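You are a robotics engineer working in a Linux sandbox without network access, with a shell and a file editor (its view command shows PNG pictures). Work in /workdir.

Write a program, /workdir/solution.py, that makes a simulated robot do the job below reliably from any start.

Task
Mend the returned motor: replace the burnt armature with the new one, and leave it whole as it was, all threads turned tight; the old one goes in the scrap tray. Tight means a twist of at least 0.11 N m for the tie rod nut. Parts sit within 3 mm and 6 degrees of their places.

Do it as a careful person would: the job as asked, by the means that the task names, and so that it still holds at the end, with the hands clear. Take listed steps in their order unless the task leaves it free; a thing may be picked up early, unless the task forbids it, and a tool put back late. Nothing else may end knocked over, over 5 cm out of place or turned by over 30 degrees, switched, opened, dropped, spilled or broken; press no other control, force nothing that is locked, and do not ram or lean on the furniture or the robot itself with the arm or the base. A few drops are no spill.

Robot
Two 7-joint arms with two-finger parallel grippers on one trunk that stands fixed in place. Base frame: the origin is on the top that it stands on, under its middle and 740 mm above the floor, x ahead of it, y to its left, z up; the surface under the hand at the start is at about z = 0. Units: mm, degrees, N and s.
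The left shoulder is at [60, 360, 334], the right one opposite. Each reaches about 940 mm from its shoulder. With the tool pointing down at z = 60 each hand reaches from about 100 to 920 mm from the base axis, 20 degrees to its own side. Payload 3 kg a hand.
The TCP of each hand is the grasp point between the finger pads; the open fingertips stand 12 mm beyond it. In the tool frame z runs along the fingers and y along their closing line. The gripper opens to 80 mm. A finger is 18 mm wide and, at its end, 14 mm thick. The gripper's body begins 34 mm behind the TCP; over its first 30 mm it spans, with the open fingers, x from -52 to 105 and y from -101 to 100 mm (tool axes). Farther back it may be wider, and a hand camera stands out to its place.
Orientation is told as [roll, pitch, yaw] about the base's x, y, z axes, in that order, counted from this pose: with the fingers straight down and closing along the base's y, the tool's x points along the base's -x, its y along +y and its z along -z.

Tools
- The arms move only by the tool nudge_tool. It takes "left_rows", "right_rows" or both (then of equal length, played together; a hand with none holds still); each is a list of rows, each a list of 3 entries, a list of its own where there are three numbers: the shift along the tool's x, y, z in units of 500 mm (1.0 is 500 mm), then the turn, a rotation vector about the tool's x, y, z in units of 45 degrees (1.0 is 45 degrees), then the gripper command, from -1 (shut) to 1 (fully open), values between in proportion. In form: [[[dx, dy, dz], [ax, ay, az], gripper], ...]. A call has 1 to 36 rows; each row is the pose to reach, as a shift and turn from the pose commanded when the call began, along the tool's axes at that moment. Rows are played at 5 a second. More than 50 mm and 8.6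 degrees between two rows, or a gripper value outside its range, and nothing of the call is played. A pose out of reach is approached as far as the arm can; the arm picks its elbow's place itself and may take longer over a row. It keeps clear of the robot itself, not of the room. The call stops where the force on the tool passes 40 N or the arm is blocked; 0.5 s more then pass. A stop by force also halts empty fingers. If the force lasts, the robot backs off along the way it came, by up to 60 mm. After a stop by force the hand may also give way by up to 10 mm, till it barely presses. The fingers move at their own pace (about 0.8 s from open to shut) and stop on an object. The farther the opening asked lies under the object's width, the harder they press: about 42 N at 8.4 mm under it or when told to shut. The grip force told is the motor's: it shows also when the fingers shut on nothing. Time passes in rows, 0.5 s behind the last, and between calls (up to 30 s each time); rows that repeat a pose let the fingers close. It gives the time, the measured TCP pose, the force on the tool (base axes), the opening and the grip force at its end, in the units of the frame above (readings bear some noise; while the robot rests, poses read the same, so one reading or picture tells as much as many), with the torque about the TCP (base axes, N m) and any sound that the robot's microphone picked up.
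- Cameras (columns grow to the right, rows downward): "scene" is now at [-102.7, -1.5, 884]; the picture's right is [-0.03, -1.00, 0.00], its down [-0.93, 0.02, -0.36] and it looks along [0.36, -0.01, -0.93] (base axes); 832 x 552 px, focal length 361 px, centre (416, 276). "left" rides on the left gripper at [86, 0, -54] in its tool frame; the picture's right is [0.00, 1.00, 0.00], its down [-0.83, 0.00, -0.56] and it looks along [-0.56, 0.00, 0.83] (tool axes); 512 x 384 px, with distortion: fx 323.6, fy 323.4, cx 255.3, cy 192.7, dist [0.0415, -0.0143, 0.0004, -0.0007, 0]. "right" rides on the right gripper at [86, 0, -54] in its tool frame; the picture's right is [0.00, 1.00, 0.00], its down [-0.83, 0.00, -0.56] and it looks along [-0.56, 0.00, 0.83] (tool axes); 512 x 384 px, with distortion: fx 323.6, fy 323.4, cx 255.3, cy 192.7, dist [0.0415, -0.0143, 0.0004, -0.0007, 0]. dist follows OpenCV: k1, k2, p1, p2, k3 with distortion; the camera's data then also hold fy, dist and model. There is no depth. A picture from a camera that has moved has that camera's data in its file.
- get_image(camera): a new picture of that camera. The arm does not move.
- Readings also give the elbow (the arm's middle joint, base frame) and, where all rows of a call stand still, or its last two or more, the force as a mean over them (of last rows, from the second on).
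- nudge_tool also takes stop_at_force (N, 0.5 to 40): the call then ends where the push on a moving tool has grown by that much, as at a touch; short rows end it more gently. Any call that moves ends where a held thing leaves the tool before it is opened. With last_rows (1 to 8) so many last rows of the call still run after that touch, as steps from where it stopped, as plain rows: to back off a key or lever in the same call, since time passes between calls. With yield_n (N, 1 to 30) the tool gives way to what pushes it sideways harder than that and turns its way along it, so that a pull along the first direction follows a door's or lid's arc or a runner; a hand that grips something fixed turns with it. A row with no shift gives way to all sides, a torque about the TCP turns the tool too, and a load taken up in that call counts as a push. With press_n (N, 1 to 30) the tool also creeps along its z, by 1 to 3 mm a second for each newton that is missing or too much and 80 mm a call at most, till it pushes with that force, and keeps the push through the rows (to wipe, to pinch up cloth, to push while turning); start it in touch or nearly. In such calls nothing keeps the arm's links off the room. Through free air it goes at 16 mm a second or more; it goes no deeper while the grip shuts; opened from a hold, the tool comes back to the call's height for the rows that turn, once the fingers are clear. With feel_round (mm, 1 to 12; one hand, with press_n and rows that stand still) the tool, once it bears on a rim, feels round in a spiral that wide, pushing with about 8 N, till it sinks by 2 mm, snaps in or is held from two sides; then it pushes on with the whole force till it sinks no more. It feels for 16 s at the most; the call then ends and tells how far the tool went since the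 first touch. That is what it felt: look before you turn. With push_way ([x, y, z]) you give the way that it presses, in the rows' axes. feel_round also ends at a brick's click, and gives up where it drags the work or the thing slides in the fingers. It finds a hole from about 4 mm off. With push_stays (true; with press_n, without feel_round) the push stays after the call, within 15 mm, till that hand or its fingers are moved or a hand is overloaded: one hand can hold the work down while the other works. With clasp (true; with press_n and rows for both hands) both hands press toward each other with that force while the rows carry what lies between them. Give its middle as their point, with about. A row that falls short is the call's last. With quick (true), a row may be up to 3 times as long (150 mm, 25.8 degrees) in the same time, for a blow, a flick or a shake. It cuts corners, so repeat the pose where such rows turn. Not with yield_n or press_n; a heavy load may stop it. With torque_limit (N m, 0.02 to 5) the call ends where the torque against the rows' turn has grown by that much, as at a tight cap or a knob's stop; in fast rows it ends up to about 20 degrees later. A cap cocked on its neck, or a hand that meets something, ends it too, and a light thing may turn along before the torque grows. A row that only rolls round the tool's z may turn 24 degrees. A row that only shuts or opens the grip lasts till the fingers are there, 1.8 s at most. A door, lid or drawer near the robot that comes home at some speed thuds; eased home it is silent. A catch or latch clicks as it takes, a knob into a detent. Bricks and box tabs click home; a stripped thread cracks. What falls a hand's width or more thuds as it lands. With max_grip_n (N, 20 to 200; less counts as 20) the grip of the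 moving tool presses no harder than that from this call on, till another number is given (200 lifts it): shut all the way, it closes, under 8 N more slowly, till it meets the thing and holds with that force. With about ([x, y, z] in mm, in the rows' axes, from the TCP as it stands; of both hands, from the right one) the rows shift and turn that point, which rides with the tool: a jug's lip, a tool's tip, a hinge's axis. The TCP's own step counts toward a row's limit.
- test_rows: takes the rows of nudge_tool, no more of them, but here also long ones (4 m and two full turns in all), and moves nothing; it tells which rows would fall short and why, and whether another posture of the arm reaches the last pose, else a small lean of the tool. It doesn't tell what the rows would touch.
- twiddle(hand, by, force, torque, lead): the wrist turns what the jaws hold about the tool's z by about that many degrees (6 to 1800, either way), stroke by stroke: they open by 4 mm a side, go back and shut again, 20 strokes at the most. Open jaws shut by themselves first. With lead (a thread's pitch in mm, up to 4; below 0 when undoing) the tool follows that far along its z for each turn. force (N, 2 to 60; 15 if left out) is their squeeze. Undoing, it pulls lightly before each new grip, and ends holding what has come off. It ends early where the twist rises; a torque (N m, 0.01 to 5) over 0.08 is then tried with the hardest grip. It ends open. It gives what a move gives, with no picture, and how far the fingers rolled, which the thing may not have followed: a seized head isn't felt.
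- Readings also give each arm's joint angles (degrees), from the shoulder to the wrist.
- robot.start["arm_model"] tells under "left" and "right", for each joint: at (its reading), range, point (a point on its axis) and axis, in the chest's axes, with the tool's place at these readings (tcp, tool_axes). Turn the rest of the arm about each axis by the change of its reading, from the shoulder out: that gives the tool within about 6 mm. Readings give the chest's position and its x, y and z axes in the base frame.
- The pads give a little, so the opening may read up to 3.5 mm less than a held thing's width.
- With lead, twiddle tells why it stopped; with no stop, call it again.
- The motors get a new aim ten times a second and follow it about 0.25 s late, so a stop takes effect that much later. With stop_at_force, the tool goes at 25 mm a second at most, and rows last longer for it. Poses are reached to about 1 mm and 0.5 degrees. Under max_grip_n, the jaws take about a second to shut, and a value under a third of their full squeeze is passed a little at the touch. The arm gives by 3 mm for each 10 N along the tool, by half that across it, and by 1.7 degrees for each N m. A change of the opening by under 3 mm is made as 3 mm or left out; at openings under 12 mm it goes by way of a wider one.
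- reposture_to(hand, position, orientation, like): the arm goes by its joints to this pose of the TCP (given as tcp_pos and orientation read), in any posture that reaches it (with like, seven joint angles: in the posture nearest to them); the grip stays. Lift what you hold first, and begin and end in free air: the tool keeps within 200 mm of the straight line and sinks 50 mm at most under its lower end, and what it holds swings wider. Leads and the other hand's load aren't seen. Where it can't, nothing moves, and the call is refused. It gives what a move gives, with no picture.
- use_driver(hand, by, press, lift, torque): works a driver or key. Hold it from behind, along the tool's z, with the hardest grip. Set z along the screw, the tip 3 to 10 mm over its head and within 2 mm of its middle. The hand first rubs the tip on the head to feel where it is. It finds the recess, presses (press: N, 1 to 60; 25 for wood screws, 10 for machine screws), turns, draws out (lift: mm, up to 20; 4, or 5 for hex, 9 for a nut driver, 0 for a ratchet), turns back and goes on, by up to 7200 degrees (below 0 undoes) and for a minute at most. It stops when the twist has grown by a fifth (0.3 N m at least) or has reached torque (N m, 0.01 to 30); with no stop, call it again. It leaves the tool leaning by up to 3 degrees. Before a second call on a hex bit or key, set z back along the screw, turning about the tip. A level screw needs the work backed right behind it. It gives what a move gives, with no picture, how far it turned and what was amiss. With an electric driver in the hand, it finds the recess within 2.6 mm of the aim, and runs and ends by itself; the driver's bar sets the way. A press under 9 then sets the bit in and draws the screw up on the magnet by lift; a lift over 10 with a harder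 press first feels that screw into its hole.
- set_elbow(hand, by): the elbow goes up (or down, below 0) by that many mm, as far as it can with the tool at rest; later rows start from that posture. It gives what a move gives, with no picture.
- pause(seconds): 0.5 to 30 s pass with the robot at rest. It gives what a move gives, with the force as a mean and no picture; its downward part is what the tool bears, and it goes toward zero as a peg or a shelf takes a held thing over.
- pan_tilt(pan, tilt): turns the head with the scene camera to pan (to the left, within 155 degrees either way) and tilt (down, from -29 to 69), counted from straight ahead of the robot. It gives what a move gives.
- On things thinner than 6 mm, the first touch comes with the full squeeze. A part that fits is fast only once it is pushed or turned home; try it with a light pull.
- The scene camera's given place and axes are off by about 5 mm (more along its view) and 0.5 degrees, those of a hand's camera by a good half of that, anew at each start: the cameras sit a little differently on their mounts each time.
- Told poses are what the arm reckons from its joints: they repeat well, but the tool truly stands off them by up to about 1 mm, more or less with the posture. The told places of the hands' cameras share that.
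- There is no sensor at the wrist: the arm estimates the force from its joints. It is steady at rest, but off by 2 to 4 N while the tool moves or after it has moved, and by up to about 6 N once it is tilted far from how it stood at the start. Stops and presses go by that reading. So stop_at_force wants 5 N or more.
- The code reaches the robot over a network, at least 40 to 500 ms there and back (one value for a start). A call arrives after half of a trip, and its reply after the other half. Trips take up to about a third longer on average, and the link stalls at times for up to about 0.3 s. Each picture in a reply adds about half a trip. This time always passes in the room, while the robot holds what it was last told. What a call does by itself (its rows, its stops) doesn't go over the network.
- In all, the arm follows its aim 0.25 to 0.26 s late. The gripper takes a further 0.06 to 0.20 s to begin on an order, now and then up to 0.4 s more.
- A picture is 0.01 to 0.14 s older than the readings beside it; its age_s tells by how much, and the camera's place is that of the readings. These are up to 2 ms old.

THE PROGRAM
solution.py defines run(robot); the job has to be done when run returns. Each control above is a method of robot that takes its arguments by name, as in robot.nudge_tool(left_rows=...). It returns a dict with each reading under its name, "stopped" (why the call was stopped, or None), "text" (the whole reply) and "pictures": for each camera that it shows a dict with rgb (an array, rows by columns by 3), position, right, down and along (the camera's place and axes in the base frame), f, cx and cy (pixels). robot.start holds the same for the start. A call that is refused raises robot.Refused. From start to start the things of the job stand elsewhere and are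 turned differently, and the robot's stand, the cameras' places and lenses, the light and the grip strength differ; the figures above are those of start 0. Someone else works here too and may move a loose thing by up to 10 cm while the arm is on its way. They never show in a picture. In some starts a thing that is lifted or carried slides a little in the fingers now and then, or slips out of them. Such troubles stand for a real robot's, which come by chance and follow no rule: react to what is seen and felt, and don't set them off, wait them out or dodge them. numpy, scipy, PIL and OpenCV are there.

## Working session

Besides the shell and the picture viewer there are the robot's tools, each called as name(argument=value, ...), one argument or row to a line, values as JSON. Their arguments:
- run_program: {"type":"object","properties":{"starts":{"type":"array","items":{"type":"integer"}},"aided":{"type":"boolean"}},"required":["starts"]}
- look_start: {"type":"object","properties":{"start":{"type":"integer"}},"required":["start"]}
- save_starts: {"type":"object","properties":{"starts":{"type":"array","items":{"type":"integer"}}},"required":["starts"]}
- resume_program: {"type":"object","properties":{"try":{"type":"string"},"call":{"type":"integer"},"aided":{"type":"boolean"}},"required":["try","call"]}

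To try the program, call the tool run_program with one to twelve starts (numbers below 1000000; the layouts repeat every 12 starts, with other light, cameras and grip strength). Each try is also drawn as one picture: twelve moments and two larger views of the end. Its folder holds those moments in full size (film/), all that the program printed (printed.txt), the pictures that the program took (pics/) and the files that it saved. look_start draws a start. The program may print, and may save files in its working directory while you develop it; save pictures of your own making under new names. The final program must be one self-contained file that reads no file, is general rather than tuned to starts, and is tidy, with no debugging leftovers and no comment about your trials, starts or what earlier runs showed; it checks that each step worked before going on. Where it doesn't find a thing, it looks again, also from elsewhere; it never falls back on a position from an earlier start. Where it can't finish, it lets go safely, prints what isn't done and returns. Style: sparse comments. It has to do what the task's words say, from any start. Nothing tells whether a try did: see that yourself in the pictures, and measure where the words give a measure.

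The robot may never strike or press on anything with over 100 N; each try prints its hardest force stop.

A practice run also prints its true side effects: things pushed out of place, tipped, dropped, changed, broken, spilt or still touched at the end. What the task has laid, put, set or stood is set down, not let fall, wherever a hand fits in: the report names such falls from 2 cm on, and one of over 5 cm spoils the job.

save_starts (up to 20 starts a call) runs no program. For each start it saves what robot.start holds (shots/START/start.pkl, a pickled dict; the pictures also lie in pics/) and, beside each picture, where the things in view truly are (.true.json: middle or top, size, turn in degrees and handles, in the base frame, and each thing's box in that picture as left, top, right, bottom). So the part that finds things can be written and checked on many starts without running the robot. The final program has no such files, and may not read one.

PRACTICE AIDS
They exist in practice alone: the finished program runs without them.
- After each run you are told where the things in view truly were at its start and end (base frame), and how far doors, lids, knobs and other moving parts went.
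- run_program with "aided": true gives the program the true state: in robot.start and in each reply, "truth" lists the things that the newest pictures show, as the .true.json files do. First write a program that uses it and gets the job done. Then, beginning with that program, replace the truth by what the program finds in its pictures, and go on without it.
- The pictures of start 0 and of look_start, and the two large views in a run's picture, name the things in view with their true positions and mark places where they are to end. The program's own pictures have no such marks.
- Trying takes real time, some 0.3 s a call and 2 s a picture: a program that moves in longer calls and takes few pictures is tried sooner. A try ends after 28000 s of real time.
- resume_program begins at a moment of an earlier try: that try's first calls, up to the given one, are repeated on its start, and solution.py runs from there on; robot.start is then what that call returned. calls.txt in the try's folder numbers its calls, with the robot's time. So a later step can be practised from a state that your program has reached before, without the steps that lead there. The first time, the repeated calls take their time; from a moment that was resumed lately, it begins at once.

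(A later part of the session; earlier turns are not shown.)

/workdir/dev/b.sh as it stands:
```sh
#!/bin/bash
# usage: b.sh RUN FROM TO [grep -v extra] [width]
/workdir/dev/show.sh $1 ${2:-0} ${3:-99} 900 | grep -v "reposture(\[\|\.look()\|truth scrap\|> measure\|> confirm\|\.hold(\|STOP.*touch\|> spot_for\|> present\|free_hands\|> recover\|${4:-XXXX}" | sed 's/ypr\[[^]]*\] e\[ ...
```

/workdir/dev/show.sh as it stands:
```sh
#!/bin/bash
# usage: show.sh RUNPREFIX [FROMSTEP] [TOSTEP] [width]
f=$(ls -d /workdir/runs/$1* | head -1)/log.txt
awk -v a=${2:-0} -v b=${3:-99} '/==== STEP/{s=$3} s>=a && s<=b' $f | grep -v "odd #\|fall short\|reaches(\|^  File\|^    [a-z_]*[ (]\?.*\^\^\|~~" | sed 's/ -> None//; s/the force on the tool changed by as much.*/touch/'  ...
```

run_program(
  starts=[96,97,98,99,100,101,102,103,104,105,106,107],
  aided=true,
)

```text
start 96: the program ran to its end; ended at 1179 s after 523 calls; force stops 0; side effects: none; picture: runs/038_start96/film.png
truly, at the start (base frame, mm): motor housing middle [210.0, 0.0, 76.0], turned -90.0 degrees; new armature middle [131.0, -195.0, 15.0], turned -110.0 degrees; brush ring middle [210.0, 0.0, 82.0], turned -90.0 degrees; end shield middle [210.0, 0.0, 101.0], turned -90.0 degrees; tie rod nut middle [210.0, 31.0, 122.0], turned -90.0 degrees; tie rod nut middle [210.0, -31.0, 122.0], turned -90.0 degrees; scrap tray top [304.0, 300.0, 4.0], turned -63.0 degrees; returned motor leaflet middle [400.0, -90.0, 133.0], turned -89.0 degrees; scrap tray middle [304.0, 300.0, 15.0], turned -63.0 degrees; parts bin middle [545.0, 520.0, 35.0], turned -90.0 degrees
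truly, at the end (base frame, mm): motor housing middle [209.0, 0.0, 76.0], turned -90.0 degrees; new armature middle [118.0, 160.0, 15.0], turned 88.0 degrees; brush ring middle [460.0, 294.0, 6.0], turned -150.0 degrees; brass spacer middle [198.0, -127.0, 4.0], turned -61.0 degrees; rear bearing middle [148.0, -115.0, 4.0], turned -90.0 degrees; end shield middle [376.0, 463.0, 14.0], turned 0.0 degrees; tie rod nut middle [401.0, 354.0, 7.0], turned -39.0 degrees; tie rod nut middle [448.0, 367.0, 7.0], turned 2.0 degrees; burnt armature middle [303.0, 296.0, 19.0], turned -147.0 degrees; scrap tray top [304.0, 300.0, 4.0], turned -63.0 degrees
Trouble in "fit the armature": the armature seems to have moved
Trouble in "fit the armature": the right hand finds no way to its aim
Trouble in "fit the armature": the right hand finds no way to its aim
Trouble in "fit the armature": the right hand finds no way to its aim
Trouble in "fit the armature": the right hand finds no way to its aim
Trouble in "fit the armature": the right hand finds no way to its aim
Trouble in "fit the armature": the right hand finds no way to its aim
Not done: fit the armature, fit the ring, fit the spacer, fit the bearing, fit the shield, fit the first nut, fit the second nut, tighten the nuts, check the motor

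start 97: the program ran to its end; ended at 346 s after 191 calls; force stops 0; side effects: none; picture: runs/038_start97/film.png
truly, at the start (base frame, mm): motor housing middle [210.0, -150.0, 76.0], turned -90.0 degrees; new armature middle [317.0, -256.0, 15.0], turned 134.0 degrees; brush ring middle [210.0, -150.0, 82.0], turned -90.0 degrees; end shield middle [210.0, -150.0, 101.0], turned -90.0 degrees; tie rod nut middle [210.0, -119.0, 122.0], turned -90.0 degrees; tie rod nut middle [210.0, -181.0, 122.0], turned -90.0 degrees; scrap tray top [251.0, 192.0, 4.0], turned -104.0 degrees; returned motor leaflet middle [504.0, -189.0, 133.0], turned -86.0 degrees; parts bin middle [545.0, -670.0, 35.0], turned -90.0 degrees
truly, at the end (base frame, mm): motor housing middle [210.0, -150.0, 76.0], turned -89.0 degrees; new armature middle [301.0, 33.0, 15.0], turned -90.0 degrees; brush ring middle [210.0, -150.0, 82.0], turned -89.0 degrees; end shield middle [210.0, -150.0, 102.0], turned -89.0 degrees; tie rod nut middle [316.0, -66.0, 7.0], turned -55.0 degrees; tie rod nut middle [211.0, -181.0, 122.0], turned -89.0 degrees; scrap tray top [251.0, 192.0, 4.0], turned -104.0 degrees
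Trouble in "take off the second nut": the left hand finds no way to its aim
Trouble in "take off the second nut": the left hand finds no way to its aim
Trouble in "take off the second nut": the left hand finds no way to its aim
Trouble in "take off the second nut": the left hand finds no way to its aim
Trouble in "take off the second nut": the left hand finds no way to its aim
Trouble in "take off the second nut": the left hand finds no way to its aim
Trouble in "take off the second nut": the left hand finds no way to its aim
Not done: take off the second nut, take off the shield, take out the old armature, take off the bearing, take off the spacer, take off the ring, scrap the old armature, fit the armature, fit the ring, fit the spacer, fit the bearing, fit the shield, fit the first nut, fit the second nut, tighten the nuts, check the motor

start 98: the program ran to its end; ended at 227 s after 127 calls; force stops 0; side effects: none; picture: runs/038_start98/film.png
truly, at the start (base frame, mm): motor housing middle [210.0, -150.0, 76.0], turned -90.0 degrees; new armature middle [332.0, -263.0, 15.0], turned 130.0 degrees; brush ring middle [210.0, -150.0, 82.0], turned -90.0 degrees; end shield middle [210.0, -150.0, 101.0], turned -90.0 degrees; tie rod nut middle [210.0, -119.0, 122.0], turned -90.0 degrees; tie rod nut middle [210.0, -181.0, 122.0], turned -90.0 degrees; scrap tray top [204.0, 197.0, 4.0], turned -124.0 degrees; returned motor leaflet middle [501.0, -91.0, 133.0], turned -91.0 degrees; parts bin middle [545.0, -670.0, 35.0], turned -90.0 degrees
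truly, at the end (base frame, mm): motor housing middle [210.0, -150.0, 76.0], turned -90.0 degrees; new armature middle [332.0, -263.0, 15.0], turned 130.0 degrees; brush ring middle [210.0, -150.0, 82.0], turned -90.0 degrees; rear bearing middle [210.0, -150.0, 106.0], turned -90.0 degrees; end shield middle [210.0, -150.0, 101.0], turned -90.0 degrees; tie rod nut middle [210.0, -119.0, 122.0], turned -90.0 degrees; tie rod nut middle [210.0, -181.0, 122.0], turned -90.0 degrees; burnt armature middle [210.0, -150.0, 64.0], turned -90.0 degrees; scrap tray top [204.0, 197.0, 4.0], turned -124.0 degrees
Trouble in "find the things": the motor is not where it seemed to be
Trouble in "find the things": the motor is not where it seemed to be
Trouble in "find the things": the motor is not where it seemed to be
Trouble in "find the things": the motor is not where it seemed to be
Trouble in "find the things": the motor is not where it seemed to be
Trouble in "find the things": the motor is not where it seemed to be
Trouble in "find the things": the motor is not where it seemed to be
Not done: find the things, lay the new armature ready, take off the first nut, take off the second nut, take off the shield, take out the old armature, take off the bearing, take off the spacer, take off the ring, scrap the old armature, fit the armature, fit the ring, fit the spacer, fit the bearing, fit the shield, fit the first nut, fit the second nut, tighten the nuts, check the motor

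start 99: the program ran to its end; ended at 243 s after 127 calls; force stops 0; side effects: none; picture: runs/038_start99/film.png
truly, at the start (base frame, mm): motor housing middle [210.0, -150.0, 76.0], turned -90.0 degrees; new armature middle [324.0, -341.0, 15.0], turned -110.0 degrees; brush ring middle [210.0, -150.0, 82.0], turned -90.0 degrees; end shield middle [210.0, -150.0, 101.0], turned -90.0 degrees; tie rod nut middle [210.0, -119.0, 122.0], turned -90.0 degrees; tie rod nut middle [210.0, -181.0, 122.0], turned -90.0 degrees; scrap tray top [216.0, 120.0, 4.0], turned -80.0 degrees; returned motor leaflet middle [493.0, -195.0, 133.0], turned -88.0 degrees; parts bin middle [545.0, -670.0, 35.0], turned -90.0 degrees; scrap tray middle [216.0, 120.0, 15.0], turned -80.0 degrees
truly, at the end (base frame, mm): motor housing middle [210.0, -150.0, 76.0], turned -90.0 degrees; new armature middle [324.0, -341.0, 15.0], turned -110.0 degrees; brush ring middle [210.0, -150.0, 82.0], turned -90.0 degrees; rear bearing middle [210.0, -150.0, 106.0], turned -90.0 degrees; end shield middle [210.0, -150.0, 101.0], turned -90.0 degrees; tie rod nut middle [210.0, -119.0, 122.0], turned -90.0 degrees; tie rod nut middle [210.0, -181.0, 122.0], turned -90.0 degrees; burnt armature middle [210.0, -150.0, 64.0], turned -90.0 degrees; scrap tray top [216.0, 120.0, 4.0], turned -80.0 degrees
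Trouble in "find the things": the motor is not where it seemed to be
Trouble in "find the things": the motor is not where it seemed to be
Trouble in "find the things": the motor is not where it seemed to be
Trouble in "find the things": the motor is not where it seemed to be
Trouble in "find the things": the motor is not where it seemed to be
Trouble in "find the things": the motor is not where it seemed to be
Trouble in "find the things": the motor is not where it seemed to be
Not done: find the things, lay the new armature ready, take off the first nut, take off the second nut, take off the shield, take out the old armature, take off the bearing, take off the spacer, take off the ring, scrap the old armature, fit the armature, fit the ring, fit the spacer, fit the bearing, fit the shield, fit the first nut, fit the second nut, tighten the nuts, check the motor

start 100: the program ran to its end; ended at 238 s after 127 calls; force stops 0; side effects: none; picture: runs/038_start100/film.png
truly, at the start (base frame, mm): motor housing middle [210.0, -150.0, 76.0], turned -90.0 degrees; new armature middle [95.0, -142.0, 15.0], turned -74.0 degrees; brush ring middle [210.0, -150.0, 82.0], turned -90.0 degrees; end shield middle [210.0, -150.0, 101.0], turned -90.0 degrees; tie rod nut middle [210.0, -119.0, 122.0], turned -90.0 degrees; tie rod nut middle [210.0, -181.0, 122.0], turned -90.0 degrees; scrap tray top [246.0, 179.0, 4.0], turned -76.0 degrees; returned motor leaflet middle [461.0, -218.0, 133.0], turned -74.0 degrees; parts bin middle [545.0, -670.0, 35.0], turned -90.0 degrees
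truly, at the end (base frame, mm): motor housing middle [210.0, -150.0, 76.0], turned -90.0 degrees; new armature middle [95.0, -142.0, 15.0], turned -74.0 degrees; brush ring middle [210.0, -150.0, 82.0], turned -90.0 degrees; rear bearing middle [210.0, -150.0, 106.0], turned -90.0 degrees; end shield middle [210.0, -150.0, 101.0], turned -90.0 degrees; tie rod nut middle [210.0, -119.0, 122.0], turned -90.0 degrees; tie rod nut middle [210.0, -181.0, 122.0], turned -90.0 degrees; burnt armature middle [210.0, -150.0, 64.0], turned -90.0 degrees; scrap tray top [246.0, 179.0, 4.0], turned -76.0 degrees
Trouble in "find the things": the motor is not where it seemed to be
Trouble in "find the things": the motor is not where it seemed to be
Trouble in "find the things": the motor is not where it seemed to be
Trouble in "find the things": the motor is not where it seemed to be
Trouble in "find the things": the motor is not where it seemed to be
Trouble in "find the things": the motor is not where it seemed to be
Trouble in "find the things": the motor is not where it seemed to be
Not done: find the things, lay the new armature ready, take off the first nut, take off the second nut, take off the shield, take out the old armature, take off the bearing, take off the spacer, take off the ring, scrap the old armature, fit the armature, fit the ring, fit the spacer, fit the bearing, fit the shield, fit the first nut, fit the second nut, tighten the nuts, check the motor

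start 101: the program ran to its end; ended at 1852 s after 881 calls; force stops 0; side effects: none; picture: runs/038_start101/film.png
truly, at the start (base frame, mm): motor housing middle [210.0, -150.0, 76.0], turned -90.0 degrees; new armature middle [340.0, -311.0, 15.0], turned 48.0 degrees; brush ring middle [210.0, -150.0, 82.0], turned -90.0 degrees; end shield middle [210.0, -150.0, 101.0], turned -90.0 degrees; tie rod nut middle [210.0, -119.0, 122.0], turned -90.0 degrees; tie rod nut middle [210.0, -181.0, 122.0], turned -90.0 degrees; scrap tray top [158.0, 88.0, 4.0], turned -89.0 degrees; returned motor leaflet middle [510.0, -77.0, 133.0], turned -93.0 degrees; parts bin middle [545.0, -670.0, 35.0], turned -90.0 degrees
truly, at the end (base frame, mm): motor housing middle [210.0, -150.0, 76.0], turned -90.0 degrees; new armature middle [211.0, -150.0, 64.0], turned -140.0 degrees; brush ring middle [211.0, -149.0, 82.0], turned -90.0 degrees; end shield middle [211.0, -150.0, 101.0], turned -90.0 degrees; tie rod nut middle [210.0, -119.0, 122.0], turned 178.0 degrees; tie rod nut middle [211.0, -181.0, 122.0], turned -145.0 degrees; burnt armature middle [161.0, 89.0, 19.0], turned 1.0 degrees; scrap tray top [158.0, 88.0, 4.0], turned -89.0 degrees
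Trouble in "lay the new armature ready": the armature seems to have moved
Trouble in "take off the second nut": the left hand finds no way to its aim
Trouble in "take out the old armature": the right hand closed to 43 mm on a thing of 30 mm
The motor is mended and the burnt armature is in the scrap tray.

start 102: the program ran to its end; ended at 235 s after 127 calls; force stops 0; side effects: none; picture: runs/038_start102/film.png
truly, at the start (base frame, mm): motor housing middle [210.0, -150.0, 76.0], turned -90.0 degrees; new armature middle [275.0, -271.0, 15.0], turned 137.0 degrees; brush ring middle [210.0, -150.0, 82.0], turned -90.0 degrees; end shield middle [210.0, -150.0, 101.0], turned -90.0 degrees; tie rod nut middle [210.0, -119.0, 122.0], turned -90.0 degrees; tie rod nut middle [210.0, -181.0, 122.0], turned -90.0 degrees; scrap tray top [181.0, 173.0, 4.0], turned -105.0 degrees; returned motor leaflet middle [491.0, -31.0, 133.0], turned -86.0 degrees; parts bin middle [545.0, -670.0, 35.0], turned -90.0 degrees
truly, at the end (base frame, mm): motor housing middle [210.0, -150.0, 76.0], turned -90.0 degrees; new armature middle [275.0, -271.0, 15.0], turned 137.0 degrees; brush ring middle [210.0, -150.0, 82.0], turned -90.0 degrees; rear bearing middle [210.0, -150.0, 106.0], turned -90.0 degrees; end shield middle [210.0, -150.0, 101.0], turned -90.0 degrees; tie rod nut middle [210.0, -119.0, 122.0], turned -90.0 degrees; tie rod nut middle [210.0, -181.0, 122.0], turned -90.0 degrees; burnt armature middle [210.0, -150.0, 64.0], turned -90.0 degrees; scrap tray top [181.0, 173.0, 4.0], turned -105.0 degrees
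Trouble in "find the things": the motor is not where it seemed to be
Trouble in "find the things": the motor is not where it seemed to be
Trouble in "find the things": the motor is not where it seemed to be
Trouble in "find the things": the motor is not where it seemed to be
Trouble in "find the things": the motor is not where it seemed to be
Trouble in "find the things": the motor is not where it seemed to be
Trouble in "find the things": the motor is not where it seemed to be
Not done: find the things, lay the new armature ready, take off the first nut, take off the second nut, take off the shield, take out the old armature, take off the bearing, take off the spacer, take off the ring, scrap the old armature, fit the armature, fit the ring, fit the spacer, fit the bearing, fit the shield, fit the first nut, fit the second nut, tighten the nuts, check the motor

start 103: the program ran to its end; ended at 1842 s after 840 calls; force stops 0; side effects: none; picture: runs/038_start103/film.png
truly, at the start (base frame, mm): motor housing middle [210.0, 50.0, 76.0], turned -90.0 degrees; new armature middle [236.0, -38.0, 15.0], turned -162.0 degrees; brush ring middle [210.0, 50.0, 82.0], turned -90.0 degrees; end shield middle [210.0, 50.0, 101.0], turned -90.0 degrees; tie rod nut middle [210.0, 81.0, 122.0], turned -90.0 degrees; tie rod nut middle [210.0, 19.0, 122.0], turned -90.0 degrees; scrap tray top [321.0, 361.0, 4.0], turned -87.0 degrees; returned motor leaflet middle [457.0, -4.0, 133.0], turned -78.0 degrees; parts bin middle [545.0, 570.0, 35.0], turned -90.0 degrees; scrap tray middle [321.0, 361.0, 15.0], turned -87.0 degrees
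truly, at the end (base frame, mm): motor housing middle [210.0, 50.0, 76.0], turned -90.0 degrees; new armature middle [211.0, 50.0, 64.0], turned 162.0 degrees; brush ring middle [211.0, 49.0, 82.0], turned -91.0 degrees; end shield middle [211.0, 49.0, 101.0], turned -90.0 degrees; tie rod nut middle [210.0, 81.0, 122.0], turned 175.0 degrees; tie rod nut middle [211.0, 19.0, 122.0], turned -173.0 degrees; burnt armature middle [316.0, 357.0, 19.0], turned 55.0 degrees; scrap tray top [321.0, 361.0, 4.0], turned -87.0 degrees
Trouble in "take off the ring": the ring sticks on the shaft
The motor is mended and the burnt armature is in the scrap tray.

start 104: the program ran to its end; ended at 247 s after 127 calls; force stops 0; side effects: none; picture: runs/038_start104/film.png
truly, at the start (base frame, mm): motor housing middle [210.0, -150.0, 76.0], turned -90.0 degrees; new armature middle [276.0, -41.0, 15.0], turned -62.0 degrees; brush ring middle [210.0, -150.0, 82.0], turned -90.0 degrees; end shield middle [210.0, -150.0, 101.0], turned -90.0 degrees; tie rod nut middle [210.0, -119.0, 122.0], turned -90.0 degrees; tie rod nut middle [210.0, -181.0, 122.0], turned -90.0 degrees; scrap tray top [254.0, 181.0, 4.0], turned -68.0 degrees; returned motor leaflet middle [471.0, -270.0, 133.0], turned -78.0 degrees; parts bin middle [545.0, -670.0, 35.0], turned -90.0 degrees
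truly, at the end (base frame, mm): motor housing middle [210.0, -150.0, 76.0], turned -90.0 degrees; new armature middle [276.0, -41.0, 15.0], turned -62.0 degrees; brush ring middle [210.0, -150.0, 82.0], turned -90.0 degrees; rear bearing middle [210.0, -150.0, 106.0], turned -90.0 degrees; end shield middle [210.0, -150.0, 101.0], turned -90.0 degrees; tie rod nut middle [210.0, -119.0, 122.0], turned -90.0 degrees; tie rod nut middle [210.0, -181.0, 122.0], turned -90.0 degrees; burnt armature middle [210.0, -150.0, 64.0], turned -90.0 degrees; scrap tray top [254.0, 181.0, 4.0], turned -68.0 degrees
Trouble in "find the things": the motor is not where it seemed to be
Trouble in "find the things": the motor is not where it seemed to be
Trouble in "find the things": the motor is not where it seemed to be
Trouble in "find the things": the motor is not where it seemed to be
Trouble in "find the things": the motor is not where it seemed to be
Trouble in "find the things": the motor is not where it seemed to be
Trouble in "find the things": the motor is not where it seemed to be
Not done: find the things, lay the new armature ready, take off the first nut, take off the second nut, take off the shield, take out the old armature, take off the bearing, take off the spacer, take off the ring, scrap the old armature, fit the armature, fit the ring, fit the spacer, fit the bearing, fit the shield, fit the first nut, fit the second nut, tighten the nuts, check the motor

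start 105: the program ran to its end; ended at 436 s after 210 calls; force stops 0; side effects: none; picture: runs/038_start105/film.png
truly, at the start (base frame, mm): motor housing middle [210.0, -150.0, 76.0], turned -90.0 degrees; new armature middle [244.0, -267.0, 15.0], turned -96.0 degrees; brush ring middle [210.0, -150.0, 82.0], turned -90.0 degrees; end shield middle [210.0, -150.0, 101.0], turned -90.0 degrees; tie rod nut middle [210.0, -119.0, 122.0], turned -90.0 degrees; tie rod nut middle [210.0, -181.0, 122.0], turned -90.0 degrees; scrap tray top [177.0, 139.0, 4.0], turned -106.0 degrees; returned motor leaflet middle [472.0, -79.0, 133.0], turned -81.0 degrees; parts bin middle [545.0, -670.0, 35.0], turned -90.0 degrees
truly, at the end (base frame, mm): motor housing middle [210.0, -150.0, 76.0], turned -89.0 degrees; new armature middle [270.0, -16.0, 15.0], turned 120.0 degrees; brush ring middle [210.0, -150.0, 82.0], turned -89.0 degrees; end shield middle [210.0, -150.0, 102.0], turned -89.0 degrees; tie rod nut middle [210.0, -181.0, 122.0], turned -89.0 degrees; scrap tray top [177.0, 139.0, 4.0], turned -106.0 degrees
Trouble in "find the things": the motor is not where it seemed to be
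Trouble in "take off the second nut": the left hand finds no way to its aim
Trouble in "take off the second nut": the left hand finds no way to its aim
Trouble in "take off the second nut": the left hand finds no way to its aim
Trouble in "take off the second nut": the left hand finds no way to its aim
Trouble in "take off the second nut": the left hand finds no way to its aim
Trouble in "take off the second nut": the left hand finds no way to its aim
Trouble in "take off the second nut": the left hand finds no way to its aim
Not done: take off the second nut, take off the shield, take out the old armature, take off the bearing, take off the spacer, take off the ring, scrap the old armature, fit the armature, fit the ring, fit the spacer, fit the bearing, fit the shield, fit the first nut, fit the second nut, tighten the nuts, check the motor

start 106: the program ran to its end; ended at 187 s after 123 calls; force stops 0; side effects: none; picture: runs/038_start106/film.png
truly, at the start (base frame, mm): motor housing middle [210.0, -150.0, 76.0], turned -90.0 degrees; new armature middle [99.0, -171.0, 15.0], turned 165.0 degrees; brush ring middle [210.0, -150.0, 82.0], turned -90.0 degrees; end shield middle [210.0, -150.0, 101.0], turned -90.0 degrees; tie rod nut middle [210.0, -119.0, 122.0], turned -90.0 degrees; tie rod nut middle [210.0, -181.0, 122.0], turned -90.0 degrees; scrap tray top [203.0, 109.0, 4.0], turned -98.0 degrees; returned motor leaflet middle [447.0, -253.0, 133.0], turned -96.0 degrees; parts bin middle [545.0, -670.0, 35.0], turned -90.0 degrees
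truly, at the end (base frame, mm): motor housing middle [210.0, -150.0, 76.0], turned -90.0 degrees; new armature middle [100.0, -170.0, 15.0], turned -105.0 degrees; brush ring middle [210.0, -150.0, 82.0], turned -90.0 degrees; end shield middle [210.0, -150.0, 101.0], turned -90.0 degrees; tie rod nut middle [210.0, -119.0, 122.0], turned -90.0 degrees; tie rod nut middle [210.0, -181.0, 122.0], turned -90.0 degrees; scrap tray top [203.0, 109.0, 4.0], turned -98.0 degrees
Trouble in "lay the new armature ready": the armature seems to have moved
Trouble in "lay the new armature ready": the left hand closed to 35 mm on a thing of 30 mm
Trouble in "lay the new armature ready": the left hand closed to 35 mm on a thing of 30 mm
Trouble in "lay the new armature ready": the left hand closed to 35 mm on a thing of 30 mm
Trouble in "lay the new armature ready": the left hand closed to 35 mm on a thing of 30 mm
Trouble in "lay the new armature ready": the left hand closed to 35 mm on a thing of 30 mm
Trouble in "lay the new armature ready": the left hand closed to 35 mm on a thing of 30 mm
Not done: lay the new armature ready, take off the first nut, take off the second nut, take off the shield, take out the old armature, take off the bearing, take off the spacer, take off the ring, scrap the old armature, fit the armature, fit the ring, fit the spacer, fit the bearing, fit the shield, fit the first nut, fit the second nut, tighten the nuts, check the motor

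start 107: the program ran to its end; ended at 1854 s after 782 calls; force stops 0; side effects: none; picture: runs/038_start107/film.png
truly, at the start (base frame, mm): motor housing middle [210.0, -50.0, 76.0], turned -90.0 degrees; new armature middle [299.0, -141.0, 15.0], turned 100.0 degrees; brush ring middle [210.0, -50.0, 82.0], turned -90.0 degrees; end shield middle [210.0, -50.0, 101.0], turned -90.0 degrees; tie rod nut middle [210.0, -19.0, 122.0], turned -90.0 degrees; tie rod nut middle [210.0, -81.0, 122.0], turned -90.0 degrees; scrap tray top [135.0, 157.0, 4.0], turned -77.0 degrees; returned motor leaflet middle [522.0, 32.0, 133.0], turned -89.0 degrees; parts bin middle [545.0, 470.0, 35.0], turned -90.0 degrees; parts bin middle [545.0, -570.0, 35.0], turned -90.0 degrees
truly, at the end (base frame, mm): motor housing middle [210.0, -50.0, 76.0], turned -90.0 degrees; new armature middle [210.0, -50.0, 64.0], turned 23.0 degrees; brush ring middle [210.0, -51.0, 82.0], turned -90.0 degrees; end shield middle [210.0, -51.0, 101.0], turned -90.0 degrees; tie rod nut middle [209.0, -19.0, 122.0], turned 165.0 degrees; tie rod nut middle [210.0, -81.0, 122.0], turned -177.0 degrees; burnt armature middle [134.0, 158.0, 19.0], turned 149.0 degrees; scrap tray top [135.0, 157.0, 4.0], turned -77.0 degrees
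Trouble in "fit the armature": the armature slipped out of the right hand
The motor is mended and the burnt armature is in the scrap tray.
```

```bash
cd /workdir && dev/b.sh 038_start96 1 1 XXXX 200 | head -24; dev/b.sh 038_start96 10 10 "RODS" 200 | head -44; echo; dev/b.sh 038_start106 1 1 XXXX 200 | head -34
```

```text
 ==== STEP 1 lay the new armature ready after call 21 t 32.6
 > plan_bench()
 > lay_ready(armature)
 > find(armature)
 locate(ARMATURE Fit(0.92 [124.48 -203.01 0. ] 69.9) 14) -> Fit(0.76 [128.31 -198.84 0. ] 69.7) 
 < measure -> Fit(0.76 [128.31 -198.84 0. ] 69.7) 
 < find -> L 
 best_grasp(L [240] armature) -> Grasp([31. 0. 19.] [12.5 33.5 190. -15. 0. 7.75]) 
 > take(L armature Grasp([31. 0. 19.] [12.5 33.5 190. -15. 0. 7.75]))
 L.feel([139.06 -169.77 19. ]) -> False | #40 t67 p[138.9 -169.2 19. ] F[0. -0.3 2.1] T0.15 gap 33.6/0
 L.close_on(12.50 3.50 2.50) | #41 t68 p[139.1 -169.2 18.9] F[0.2 -0.4 2. ] T0.18 gap 12.2/42
 > park(L)
 < spot_for -> Fit(6.32 [208. 162. 0.] 0.0) 
 > set_down(L Fit(6.32 [208. 162. 0.] 0.0) Grasp([31. 0. 19.] [12.5 33.5 180. -15. 0. 7.75]))
 L.feel([239. 162. 17.]) -> False | #50 t84 p[239. 161.9 18.3] F[-1. 2. 5.2] T0.26 gap 12.2/42
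 L.release(28.20) | #51 t85 p[239. 162. 18.3] F[-1.4 2.1 1.6] T0.23 gap 28.2/0
 > find(armature)
 truth new armature [211.0, 161.0, 15.0] yaw 91.0 tilt 90
 locate(ARMATURE Fit(6.32 [208. 162. 0.] 0.0) 14) -> Fit(0.58 [203.78 158.51 0. ] 0.8) 
 locate(ARMATURE Fit(0.58 [203.78 158.51 0. ] 0.8) 14) -> Fit(0.66 [202.38 161.34 0. ] 0.8) 
 < measure -> Fit(0.58 [203.08 159.92 0. ] 0.8) 
 < find -> R 
 < spot_for -> Fit(15.17 [460. 294. 0.] 210.0) 
 < spot_for -> Fit(13.86 [376. 462. 0.] 0.0) 
 ==== STEP 10 fit the armature after call 324 t 742.0
 > fit(armature)
 truth brass spacer [198.0, -127.0, 4.0] yaw -61.0 tilt 0
 truth rear bearing [148.0, -115.0, 4.0] yaw -90.0 tilt 0
 < measure -> Fit(0.80 [208.26 0.42 0. ] -90.1) 
 > hand_over_new()
 > take_by_core(armature)
 > lay_ready(armature)
 > find(armature)
 search(ARMATURE [203.08 159.92 0. ] 14) -> Fit(0.59 [203.75 158.71 0. ] 0.6) 
 locate(ARMATURE Fit(0.58 [203.08 159.92 0. ] 0.8) 14) -> Fit(0.58 [203.88 158.56 0. ] 0.9) 
 locate(ARMATURE Fit(0.58 [203.88 158.56 0. ] 0.9) 14) -> Fit(0.65 [202.24 161.3 0. ] 0.9) 
 < measure -> Fit(0.58 [203.06 159.93 0. ] 0.9) 
 < find -> R 
 > take(R armature Grasp([-0.85 0. 16.81] [30. 46. 180. 25. 0. 0.]))
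 truth new armature [146.0, 160.0, 15.0] yaw 89.0 tilt 90
 !! confirm(R armature) the armature seems to have moved 
 !! take(R armature Grasp([-0.85 0. 16.81] [30. 46. 180. 25. 0. 0.])) the armature seems to have moved 
 !! take_by_core(armature) the armature seems to have moved 
 !! hand_over_new() the armature seems to have moved 
 !! fit(armature) the armature seems to have moved 
 ==== STEP 10 fit the armature after call 356 t 825.5
 > fit(armature)
 truth new armature [118.0, 160.0, 15.0] yaw 88.0 tilt 90
 < measure -> Fit(0.83 [208.34 0.47 0. ] -90.1) 
 > hand_over_new()
 > take_by_core(armature)
 > lay_ready(armature)
 > find(armature)
 search(ARMATURE [203.06 159.93 0. ] 14) -> Fit(0.01 [193.89 155.39 0. ] 357.3) 
 locate(ARMATURE Fit(0.58 [203.06 159.93 0. ] 0.9) 14) -> Fit(0.01 [193.12 153.03 0. ] -5.7) 
 search(ARMATURE [203.06 159.93 0. ] 160 ) -> Fit(0.74 [109.52 161.31 0. ] -2.2) 
 locate(ARMATURE Fit(0.74 [109.52 161.31 0. ] -2.2) 14) -> Fit(0.66 [108.97 161.05 0. ] -2.2) 
 < measure -> Fit(0.66 [108.97 161.05 0. ] -2.2) 
 < find -> R 
 > take(R armature Grasp([-0.85 0. 16.81] [30. 46. 180. 25. 0. 0.]))
 !! take(R armature Grasp([-0.85 0. 16.81] [30. 46. 180. 25. 0. 0.])) the right hand finds no way to its aim 
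 !! take_by_core(armature) the right hand finds no way to its aim 
 !! hand_over_new() the right hand finds no way to its aim 
 !! fit(armature) the right hand finds no way to its aim 
 ==== STEP 10 fit the armature after call 398 t 930.1
 > fit(armature)
 < measure -> Fit(0.83 [208.34 0.35 0. ] -90.1) 
 > hand_over_new()

 ==== STEP 1 lay the new armature ready after call 22 t 39.5
 > plan_bench()
 > lay_ready(armature)
 > find(armature)
 locate(ARMATURE Fit(0.90 [99.19 -163.92 0. ] 255.7) 14) -> Fit(0.61 [100.58 -165.48 0. ] 254.8) 
 < measure -> Fit(0.61 [100.58 -165.48 0. ] 254.8) 
 < find -> L 
 best_grasp(L [240] armature) -> Grasp([0. 0. 17.5] [30. 56. -20. 0. 0. 2.5]) 
 > take(L armature Grasp([0. 0. 17.5] [30. 56. -20. 0. 0. 2.5]))
 !! confirm(L armature) the armature seems to have moved 
 !! take(L armature Grasp([0. 0. 17.5] [30. 56. -20. 0. 0. 2.5])) the armature seems to have moved 
 !! lay_ready(armature) the armature seems to have moved 
 !! plan_bench() the armature seems to have moved 
 ==== STEP 1 lay the new armature ready after call 34 t 58.3
 > plan_bench()
 > lay_ready(armature)
 > find(armature)
 locate(ARMATURE Fit(0.61 [100.58 -165.48 0. ] 254.8) 14) -> Fit(0.62 [100.43 -165.19 0. ] 254.8) 
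 < measure -> Fit(0.62 [100.43 -165.19 0. ] 254.8) 
 < find -> L 
 best_grasp(L [240] armature) -> Grasp([0. 0. 17.5] [30. 56. -20. 0. 0. 2.5]) 
 > take(L armature Grasp([0. 0. 17.5] [30. 56. -20. 0. 0. 2.5]))
 L.feel([100.43 -165.19 17.5 ]) -> False | #44 t70 p[101. -165.7 17.9] F[0.4 -0.1 -0.8] T-0.07 gap 55.9/0
 !! L.close_on(30 3.50 2.50) the left hand closed to 35 mm on a thing of 30 mm | #45 t71 p[101. -165.6 17.9] F[0. -0.1 -0.6] T-0.08 gap 35.1/36
 !! take(L armature Grasp([0. 0. 17.5] [30. 56. -20. 0. 0. 2.5])) the left hand closed to 35 mm on a thing of 30 mm 
 !! lay_ready(armature) the left hand closed to 35 mm on a thing of 30 mm 
 !! plan_bench() the left hand closed to 35 mm on a thing of 30 mm 
 ==== STEP 1 lay the new armature ready after call 48 t 77.2
 > plan_bench()
 > lay_ready(armature)
 > find(armature)
 truth new armature [100.0, -171.0, 15.0] yaw -105.0 tilt 90
 locate(ARMATURE Fit(0.62 [100.43 -165.19 0. ] 254.8) 14) -> Fit(0.61 [101.55 -165.64 0. ] 254.8) 
 < measure -> Fit(0.61 [101.55 -165.64 0. ] 254.8) 
```

```bash
cd /workdir && dev/b.sh 038_start101 5 9 XXXX 170 | head -100; dev/b.sh 038_start103 8 8 XXXX 170 | head -40
```

```text
 ==== STEP 5 take out the old armature after call 213 t 411.0
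 > hand_over_old()
 > probe(bearing)
 > touch([210.64 -149.98 160. ] -90.31 8 103.20 7.00)
 L.feel([210.64 -149.98 115.3 ] 7.00 1.50) -> True | #217 t426 p[210.9 -150.5 121.6] F[-1.4 0.3 1. ] T0.12 gap 8.5/0
 < touch -> 109.50 
 < probe -> 102.50 
 > grip_at([210.64 -149.98 108. ] -90.31 33)
 L.feel([210.64 -149.98 108. ]) -> False | #222 t434 p[210.3 -150.3 108.1] F[-0.5 -0.2 0.5] T-0.01 gap 32.6/0
 < grip_at -> L 
 L.close_on(19) | #223 t435 p[210.4 -150.3 108.1] F[-0.2 -0.1 0.7] T-0.01 gap 17.7/29
 R.feel([320. 98.19 349.15]) -> False | #234 t466 p[320. 98.1 348.9] F[0.3 3.9 2.7] T0.14 gap 52.0/0
 !! R.close_on(30) the right hand closed to 43 mm on a thing of 30 mm | #235 t467 p[319.8 98.4 349.6] F[0.3 3.6 3. ] T0.22 gap 43.2/29
 !! hand_over_old() the right hand closed to 43 mm on a thing of 30 mm 
 ==== STEP 5 take out the old armature after call 235 t 467.2
 > hand_over_old()
 R.close_on(30) | #237 t470 p[319.5 98.5 349.3] F[0.1 3.8 2.2] T0.24 gap 29.2/29
 ==== STEP 6 take off the bearing after call 237 t 469.8
 > strip(bearing 102)
 > park(L)
 < spot_for -> Fit(15.60 [316. 186. 0.] 240.0) 
 > set_down(L Fit(15.60 [316. 186. 0.] 240.0) Grasp([0. 0. 13.5] [19. 35. 0. 0. 0. 0.]))
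 L.feel([316. 186. 13.1]) -> False | #249 t505 p[316.2 185.7 13.4] F[-1.7 -3.4 1.1] T-0.13 gap 17.7/29
 L.release(33.70) | #250 t506 p[316.2 185.6 12.9] F[-1. -2.9 0.1] T-0.14 gap 33.7/0
 ==== STEP 7 take off the spacer after call 251 t 507.8
 > strip(spacer 94)
 R.feel([320. 98.19 349.15]) -> False | #258 t531 p[319.6 97.9 349.4] F[-0.9 2.8 1.3] T-0.09 gap 29.2/29
 > probe_held(-90)
 > touch([320. 100. 451.] -90 0 391.70 6)
 L.feel([320. 100. 403.8] 6 1.50) -> True | #262 t539 p[319.8 99.5 415.3] F[-0.4 -0.7 2.4] T0.01 gap 0.0/22
 < touch -> 403.20 
 < probe_held -> -2.50 
 > grip_at([320. 100. 397.] -90 25.60)
 L.feel([320. 100. 397.]) -> False | #267 t547 p[319.9 100.7 396.5] F[0.4 -2.1 0.4] T0.04 gap 25.8/0
 < grip_at -> L 
 L.close_on(12 over=2.50) | #268 t548 p[320.1 100.3 396.7] F[-0.4 -1.7 0.4] T0.03 gap 11.2/29
 L.feel([320. 100. 432.2]) -> False | #269 t552 p[320.4 100.5 432.1] F[-1.3 -1.8 -1.1] T0.07 gap 11.2/29
 > park(L)
 < spot_for -> Fit(16.80 [364. -138. 0.] 0.0) 
 > set_down(L Fit(16.80 [364. -138. 0.] 0.0) Grasp([0. 0. 14.5] [12. 28. 0. 0. 0. 0.]))
 L.feel([364. -138. 13.1]) -> False | #280 t580 p[363.3 -138.1 14.3] F[1.5 -0.9 3.3] T0.16 gap 11.2/30
 L.release(27.20) | #281 t581 p[363.1 -137.9 12.6] F[-0.3 -1.2 0.7] T0.10 gap 27.2/0
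 ==== STEP 8 take off the ring after call 282 t 582.3
 > strip(ring 73.50)
 R.feel([320. 98.19 349.15]) -> False | #289 t605 p[320.1 98.1 348.7] F[-0.4 3. 1.5] T-0.10 gap 29.2/29
 > probe_held(-90)
 > touch([320. 100. 451.] -90 0 391.70 6)
 L.feel([320. 100. 403.8] 6 1.50) -> True | #293 t614 p[320.6 99.5 414.7] F[-0.9 -0.5 0.1] T0.22 gap 0.0/21
 < touch -> 402.60 
 < probe_held -> -3.10 
 > grip_at([320. 100. 375.4] -90 83.20)
 L.feel([320. 100. 375.4]) -> False | #298 t622 p[320.1 100.2 375.6] F[-1. -1.3 0.5] T0.02 gap 79.9/0
 < grip_at -> L 
 L.close_on(44 over=32) | #299 t624 p[320. 100.2 375.5] F[-1.2 -1.2 0.5] T0.02 gap 44.5/29
 L.feel([320. 100. 431.7]) -> False | #300 t630 p[319.7 100.2 431.4] F[-0.5 -2.8 -0.8] T-0.03 gap 44.5/29
 > park(L)
 < spot_for -> Fit(16.26 [352. 114. 0.] 0.0) 
 > set_down(L Fit(16.26 [352. 114. 0.] 0.0) Grasp([0. 0. 14.] [44. 60. 0. 0. 0. 0.]))
 L.feel([352. 114. 13.1]) -> True | #311 t658 p[352.7 114.1 15.7] F[-0.5 -0.8 0.7] T0.14 gap 44.2/28
 L.release(60.20) | #312 t659 p[352.7 114.1 15.7] F[-0.6 -0.7 0.8] T0.14 gap 60.2/0
 ==== STEP 9 scrap the old armature after call 313 t 660.4
 > scrap_old()
 > lay_in_tray(R)
 truth motor housing [210.0, -150.0, 76.0] yaw -89.0 tilt 0
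 truth brush ring [356.0, 114.0, 6.0] yaw 3.0 tilt 0
 truth end shield [340.0, -236.0, 14.0] yaw 1.0 tilt 0
 truth tie rod nut [316.0, -114.0, 7.0] yaw 107.0 tilt 0
 truth tie rod nut [364.0, -78.0, 7.0] yaw -11.0 tilt 0
 truth burnt armature [199.0, 121.0, 242.0] yaw 119.0 tilt 90
 search(TRAY [159.65 87.44 0. ] 160 ) -> Fit(0.80 [160.81 89.21 0. ] 91.4) 
 best_grasp(R [30] tray) -> Grasp([0. 0. 23.] [30. 46. 360. 14. 0. 0.]) 
 truth rear bearing [315.0, 187.0, 4.0] yaw -120.0 tilt 0
 truth burnt armature [162.0, 84.0, 150.0] yaw -96.0 tilt 101
 > set_down(R Fit(0.80 [160.81 89.21 0. ] 91.4) Grasp([0. 0. 23.] [30. 46. 360. 14. 0. 0.]))
 R.feel([160.81 89.21 21. ]) -> True | #329 t695 p[160.4 89.6 23.4] F[-0.8 -0.2 0.5] T0.03 gap 29.2/30
 R.release(45.20) | #330 t696 p[160.4 89.6 23.4] F[-0.3 -0.2 0.2] T0.03 gap 45.6/0
 > is_scrapped(R)
 truth burnt armature [161.0, 89.0, 19.0] yaw 1.0 tilt 90
 search(BURNT [160.81 89.21 0. ] 160 ) -> Fit(0.56 [163.96 94.73 0. ] 269.4) 
 < is_scrapped -> True 
 ==== STEP 8 take off the ring after call 249 t 574.8
 > strip(ring 73.50)
 R.feel([320. 98.19 349.15]) -> False | #256 t600 p[319.7 98. 348.7] F[0.9 -1. -2.2] T0.16 gap 29.2/31
 > probe_held(-90)
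 > touch([320. 100. 451.] -90 0 391.70 6)
 L.feel([320. 100. 403.8] 6 1.50) -> True | #260 t609 p[320. 99.6 412.1] F[0.1 1.3 2. ] T0.12 gap 0.0/24
 < touch -> 400.00 
 < probe_held -> -5.70 
 > grip_at([320. 100. 372.8] -90 83.20)
 L.feel([320. 100. 372.8]) -> False | #265 t619 p[320.3 100. 372.4] F[-0.5 1.1 0.1] T-0.02 gap 79.6/0
 < grip_at -> L 
 L.close_on(44 over=32) | #266 t624 p[319.7 99.9 372.8] F[-4. 1.3 1. ] T-0.02 gap 56.9/31
 L.feel([320. 100. 431.7]) -> True | #267 t626 p[319.5 100.4 374.9] F[-0.3 0.4 -1. ] T-0.07 gap 56.9/31
 L.release(83.20) | #268 t627 p[319.5 100.4 374.8] F[0.5 0.3 0.1] T-0.10 gap 79.9/0
 !! strip(ring 73.50) the ring sticks on the shaft 
 ==== STEP 8 take off the ring after call 270 t 631.8
 > strip(ring 73.50)
 > probe_held(-90)
 > touch([320. 100. 451.] -90 0 391.70 6)
 L.feel([320. 100. 403.8] 6 1.50) -> True | #274 t642 p[320.6 99.3 412.9] F[0.1 0.4 2.1] T-0.03 gap 0.0/24
 < touch -> 400.80 
 < probe_held -> -4.90 
 > grip_at([320. 100. 373.6] -90 83.20)
 L.feel([320. 100. 373.6]) -> False | #279 t651 p[319.6 100.3 373.5] F[0.2 0.4 -0.5] T0.18 gap 79.6/0
 < grip_at -> L 
 L.close_on(44 over=32) | #280 t653 p[320.2 100.4 373.8] F[-0.3 -0.3 1.1] T0.23 gap 44.3/31
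 L.feel([320. 100. 431.7]) -> False | #281 t660 p[320.2 100.3 431.2] F[0.3 0.5 -1.4] T0.05 gap 44.3/30
 > park(L)
 < spot_for -> Fit(13.95 [460. 366. 0.] 60.0) 
 > set_down(L Fit(13.95 [460. 366. 0.] 60.0) Grasp([0. 0. 14.] [44. 60. 0. 0. 0. 0.]))
 L.feel([460. 366. 13.1]) -> False | #292 t692 p[460.3 365.9 14.8] F[-1.2 -0.8 3.8] T0.28 gap 43.9/30
 L.release(59.90) | #293 t693 p[460. 365.9 14.7] F[-0.1 0.3 0.1] T0.27 gap 59.8/0
```

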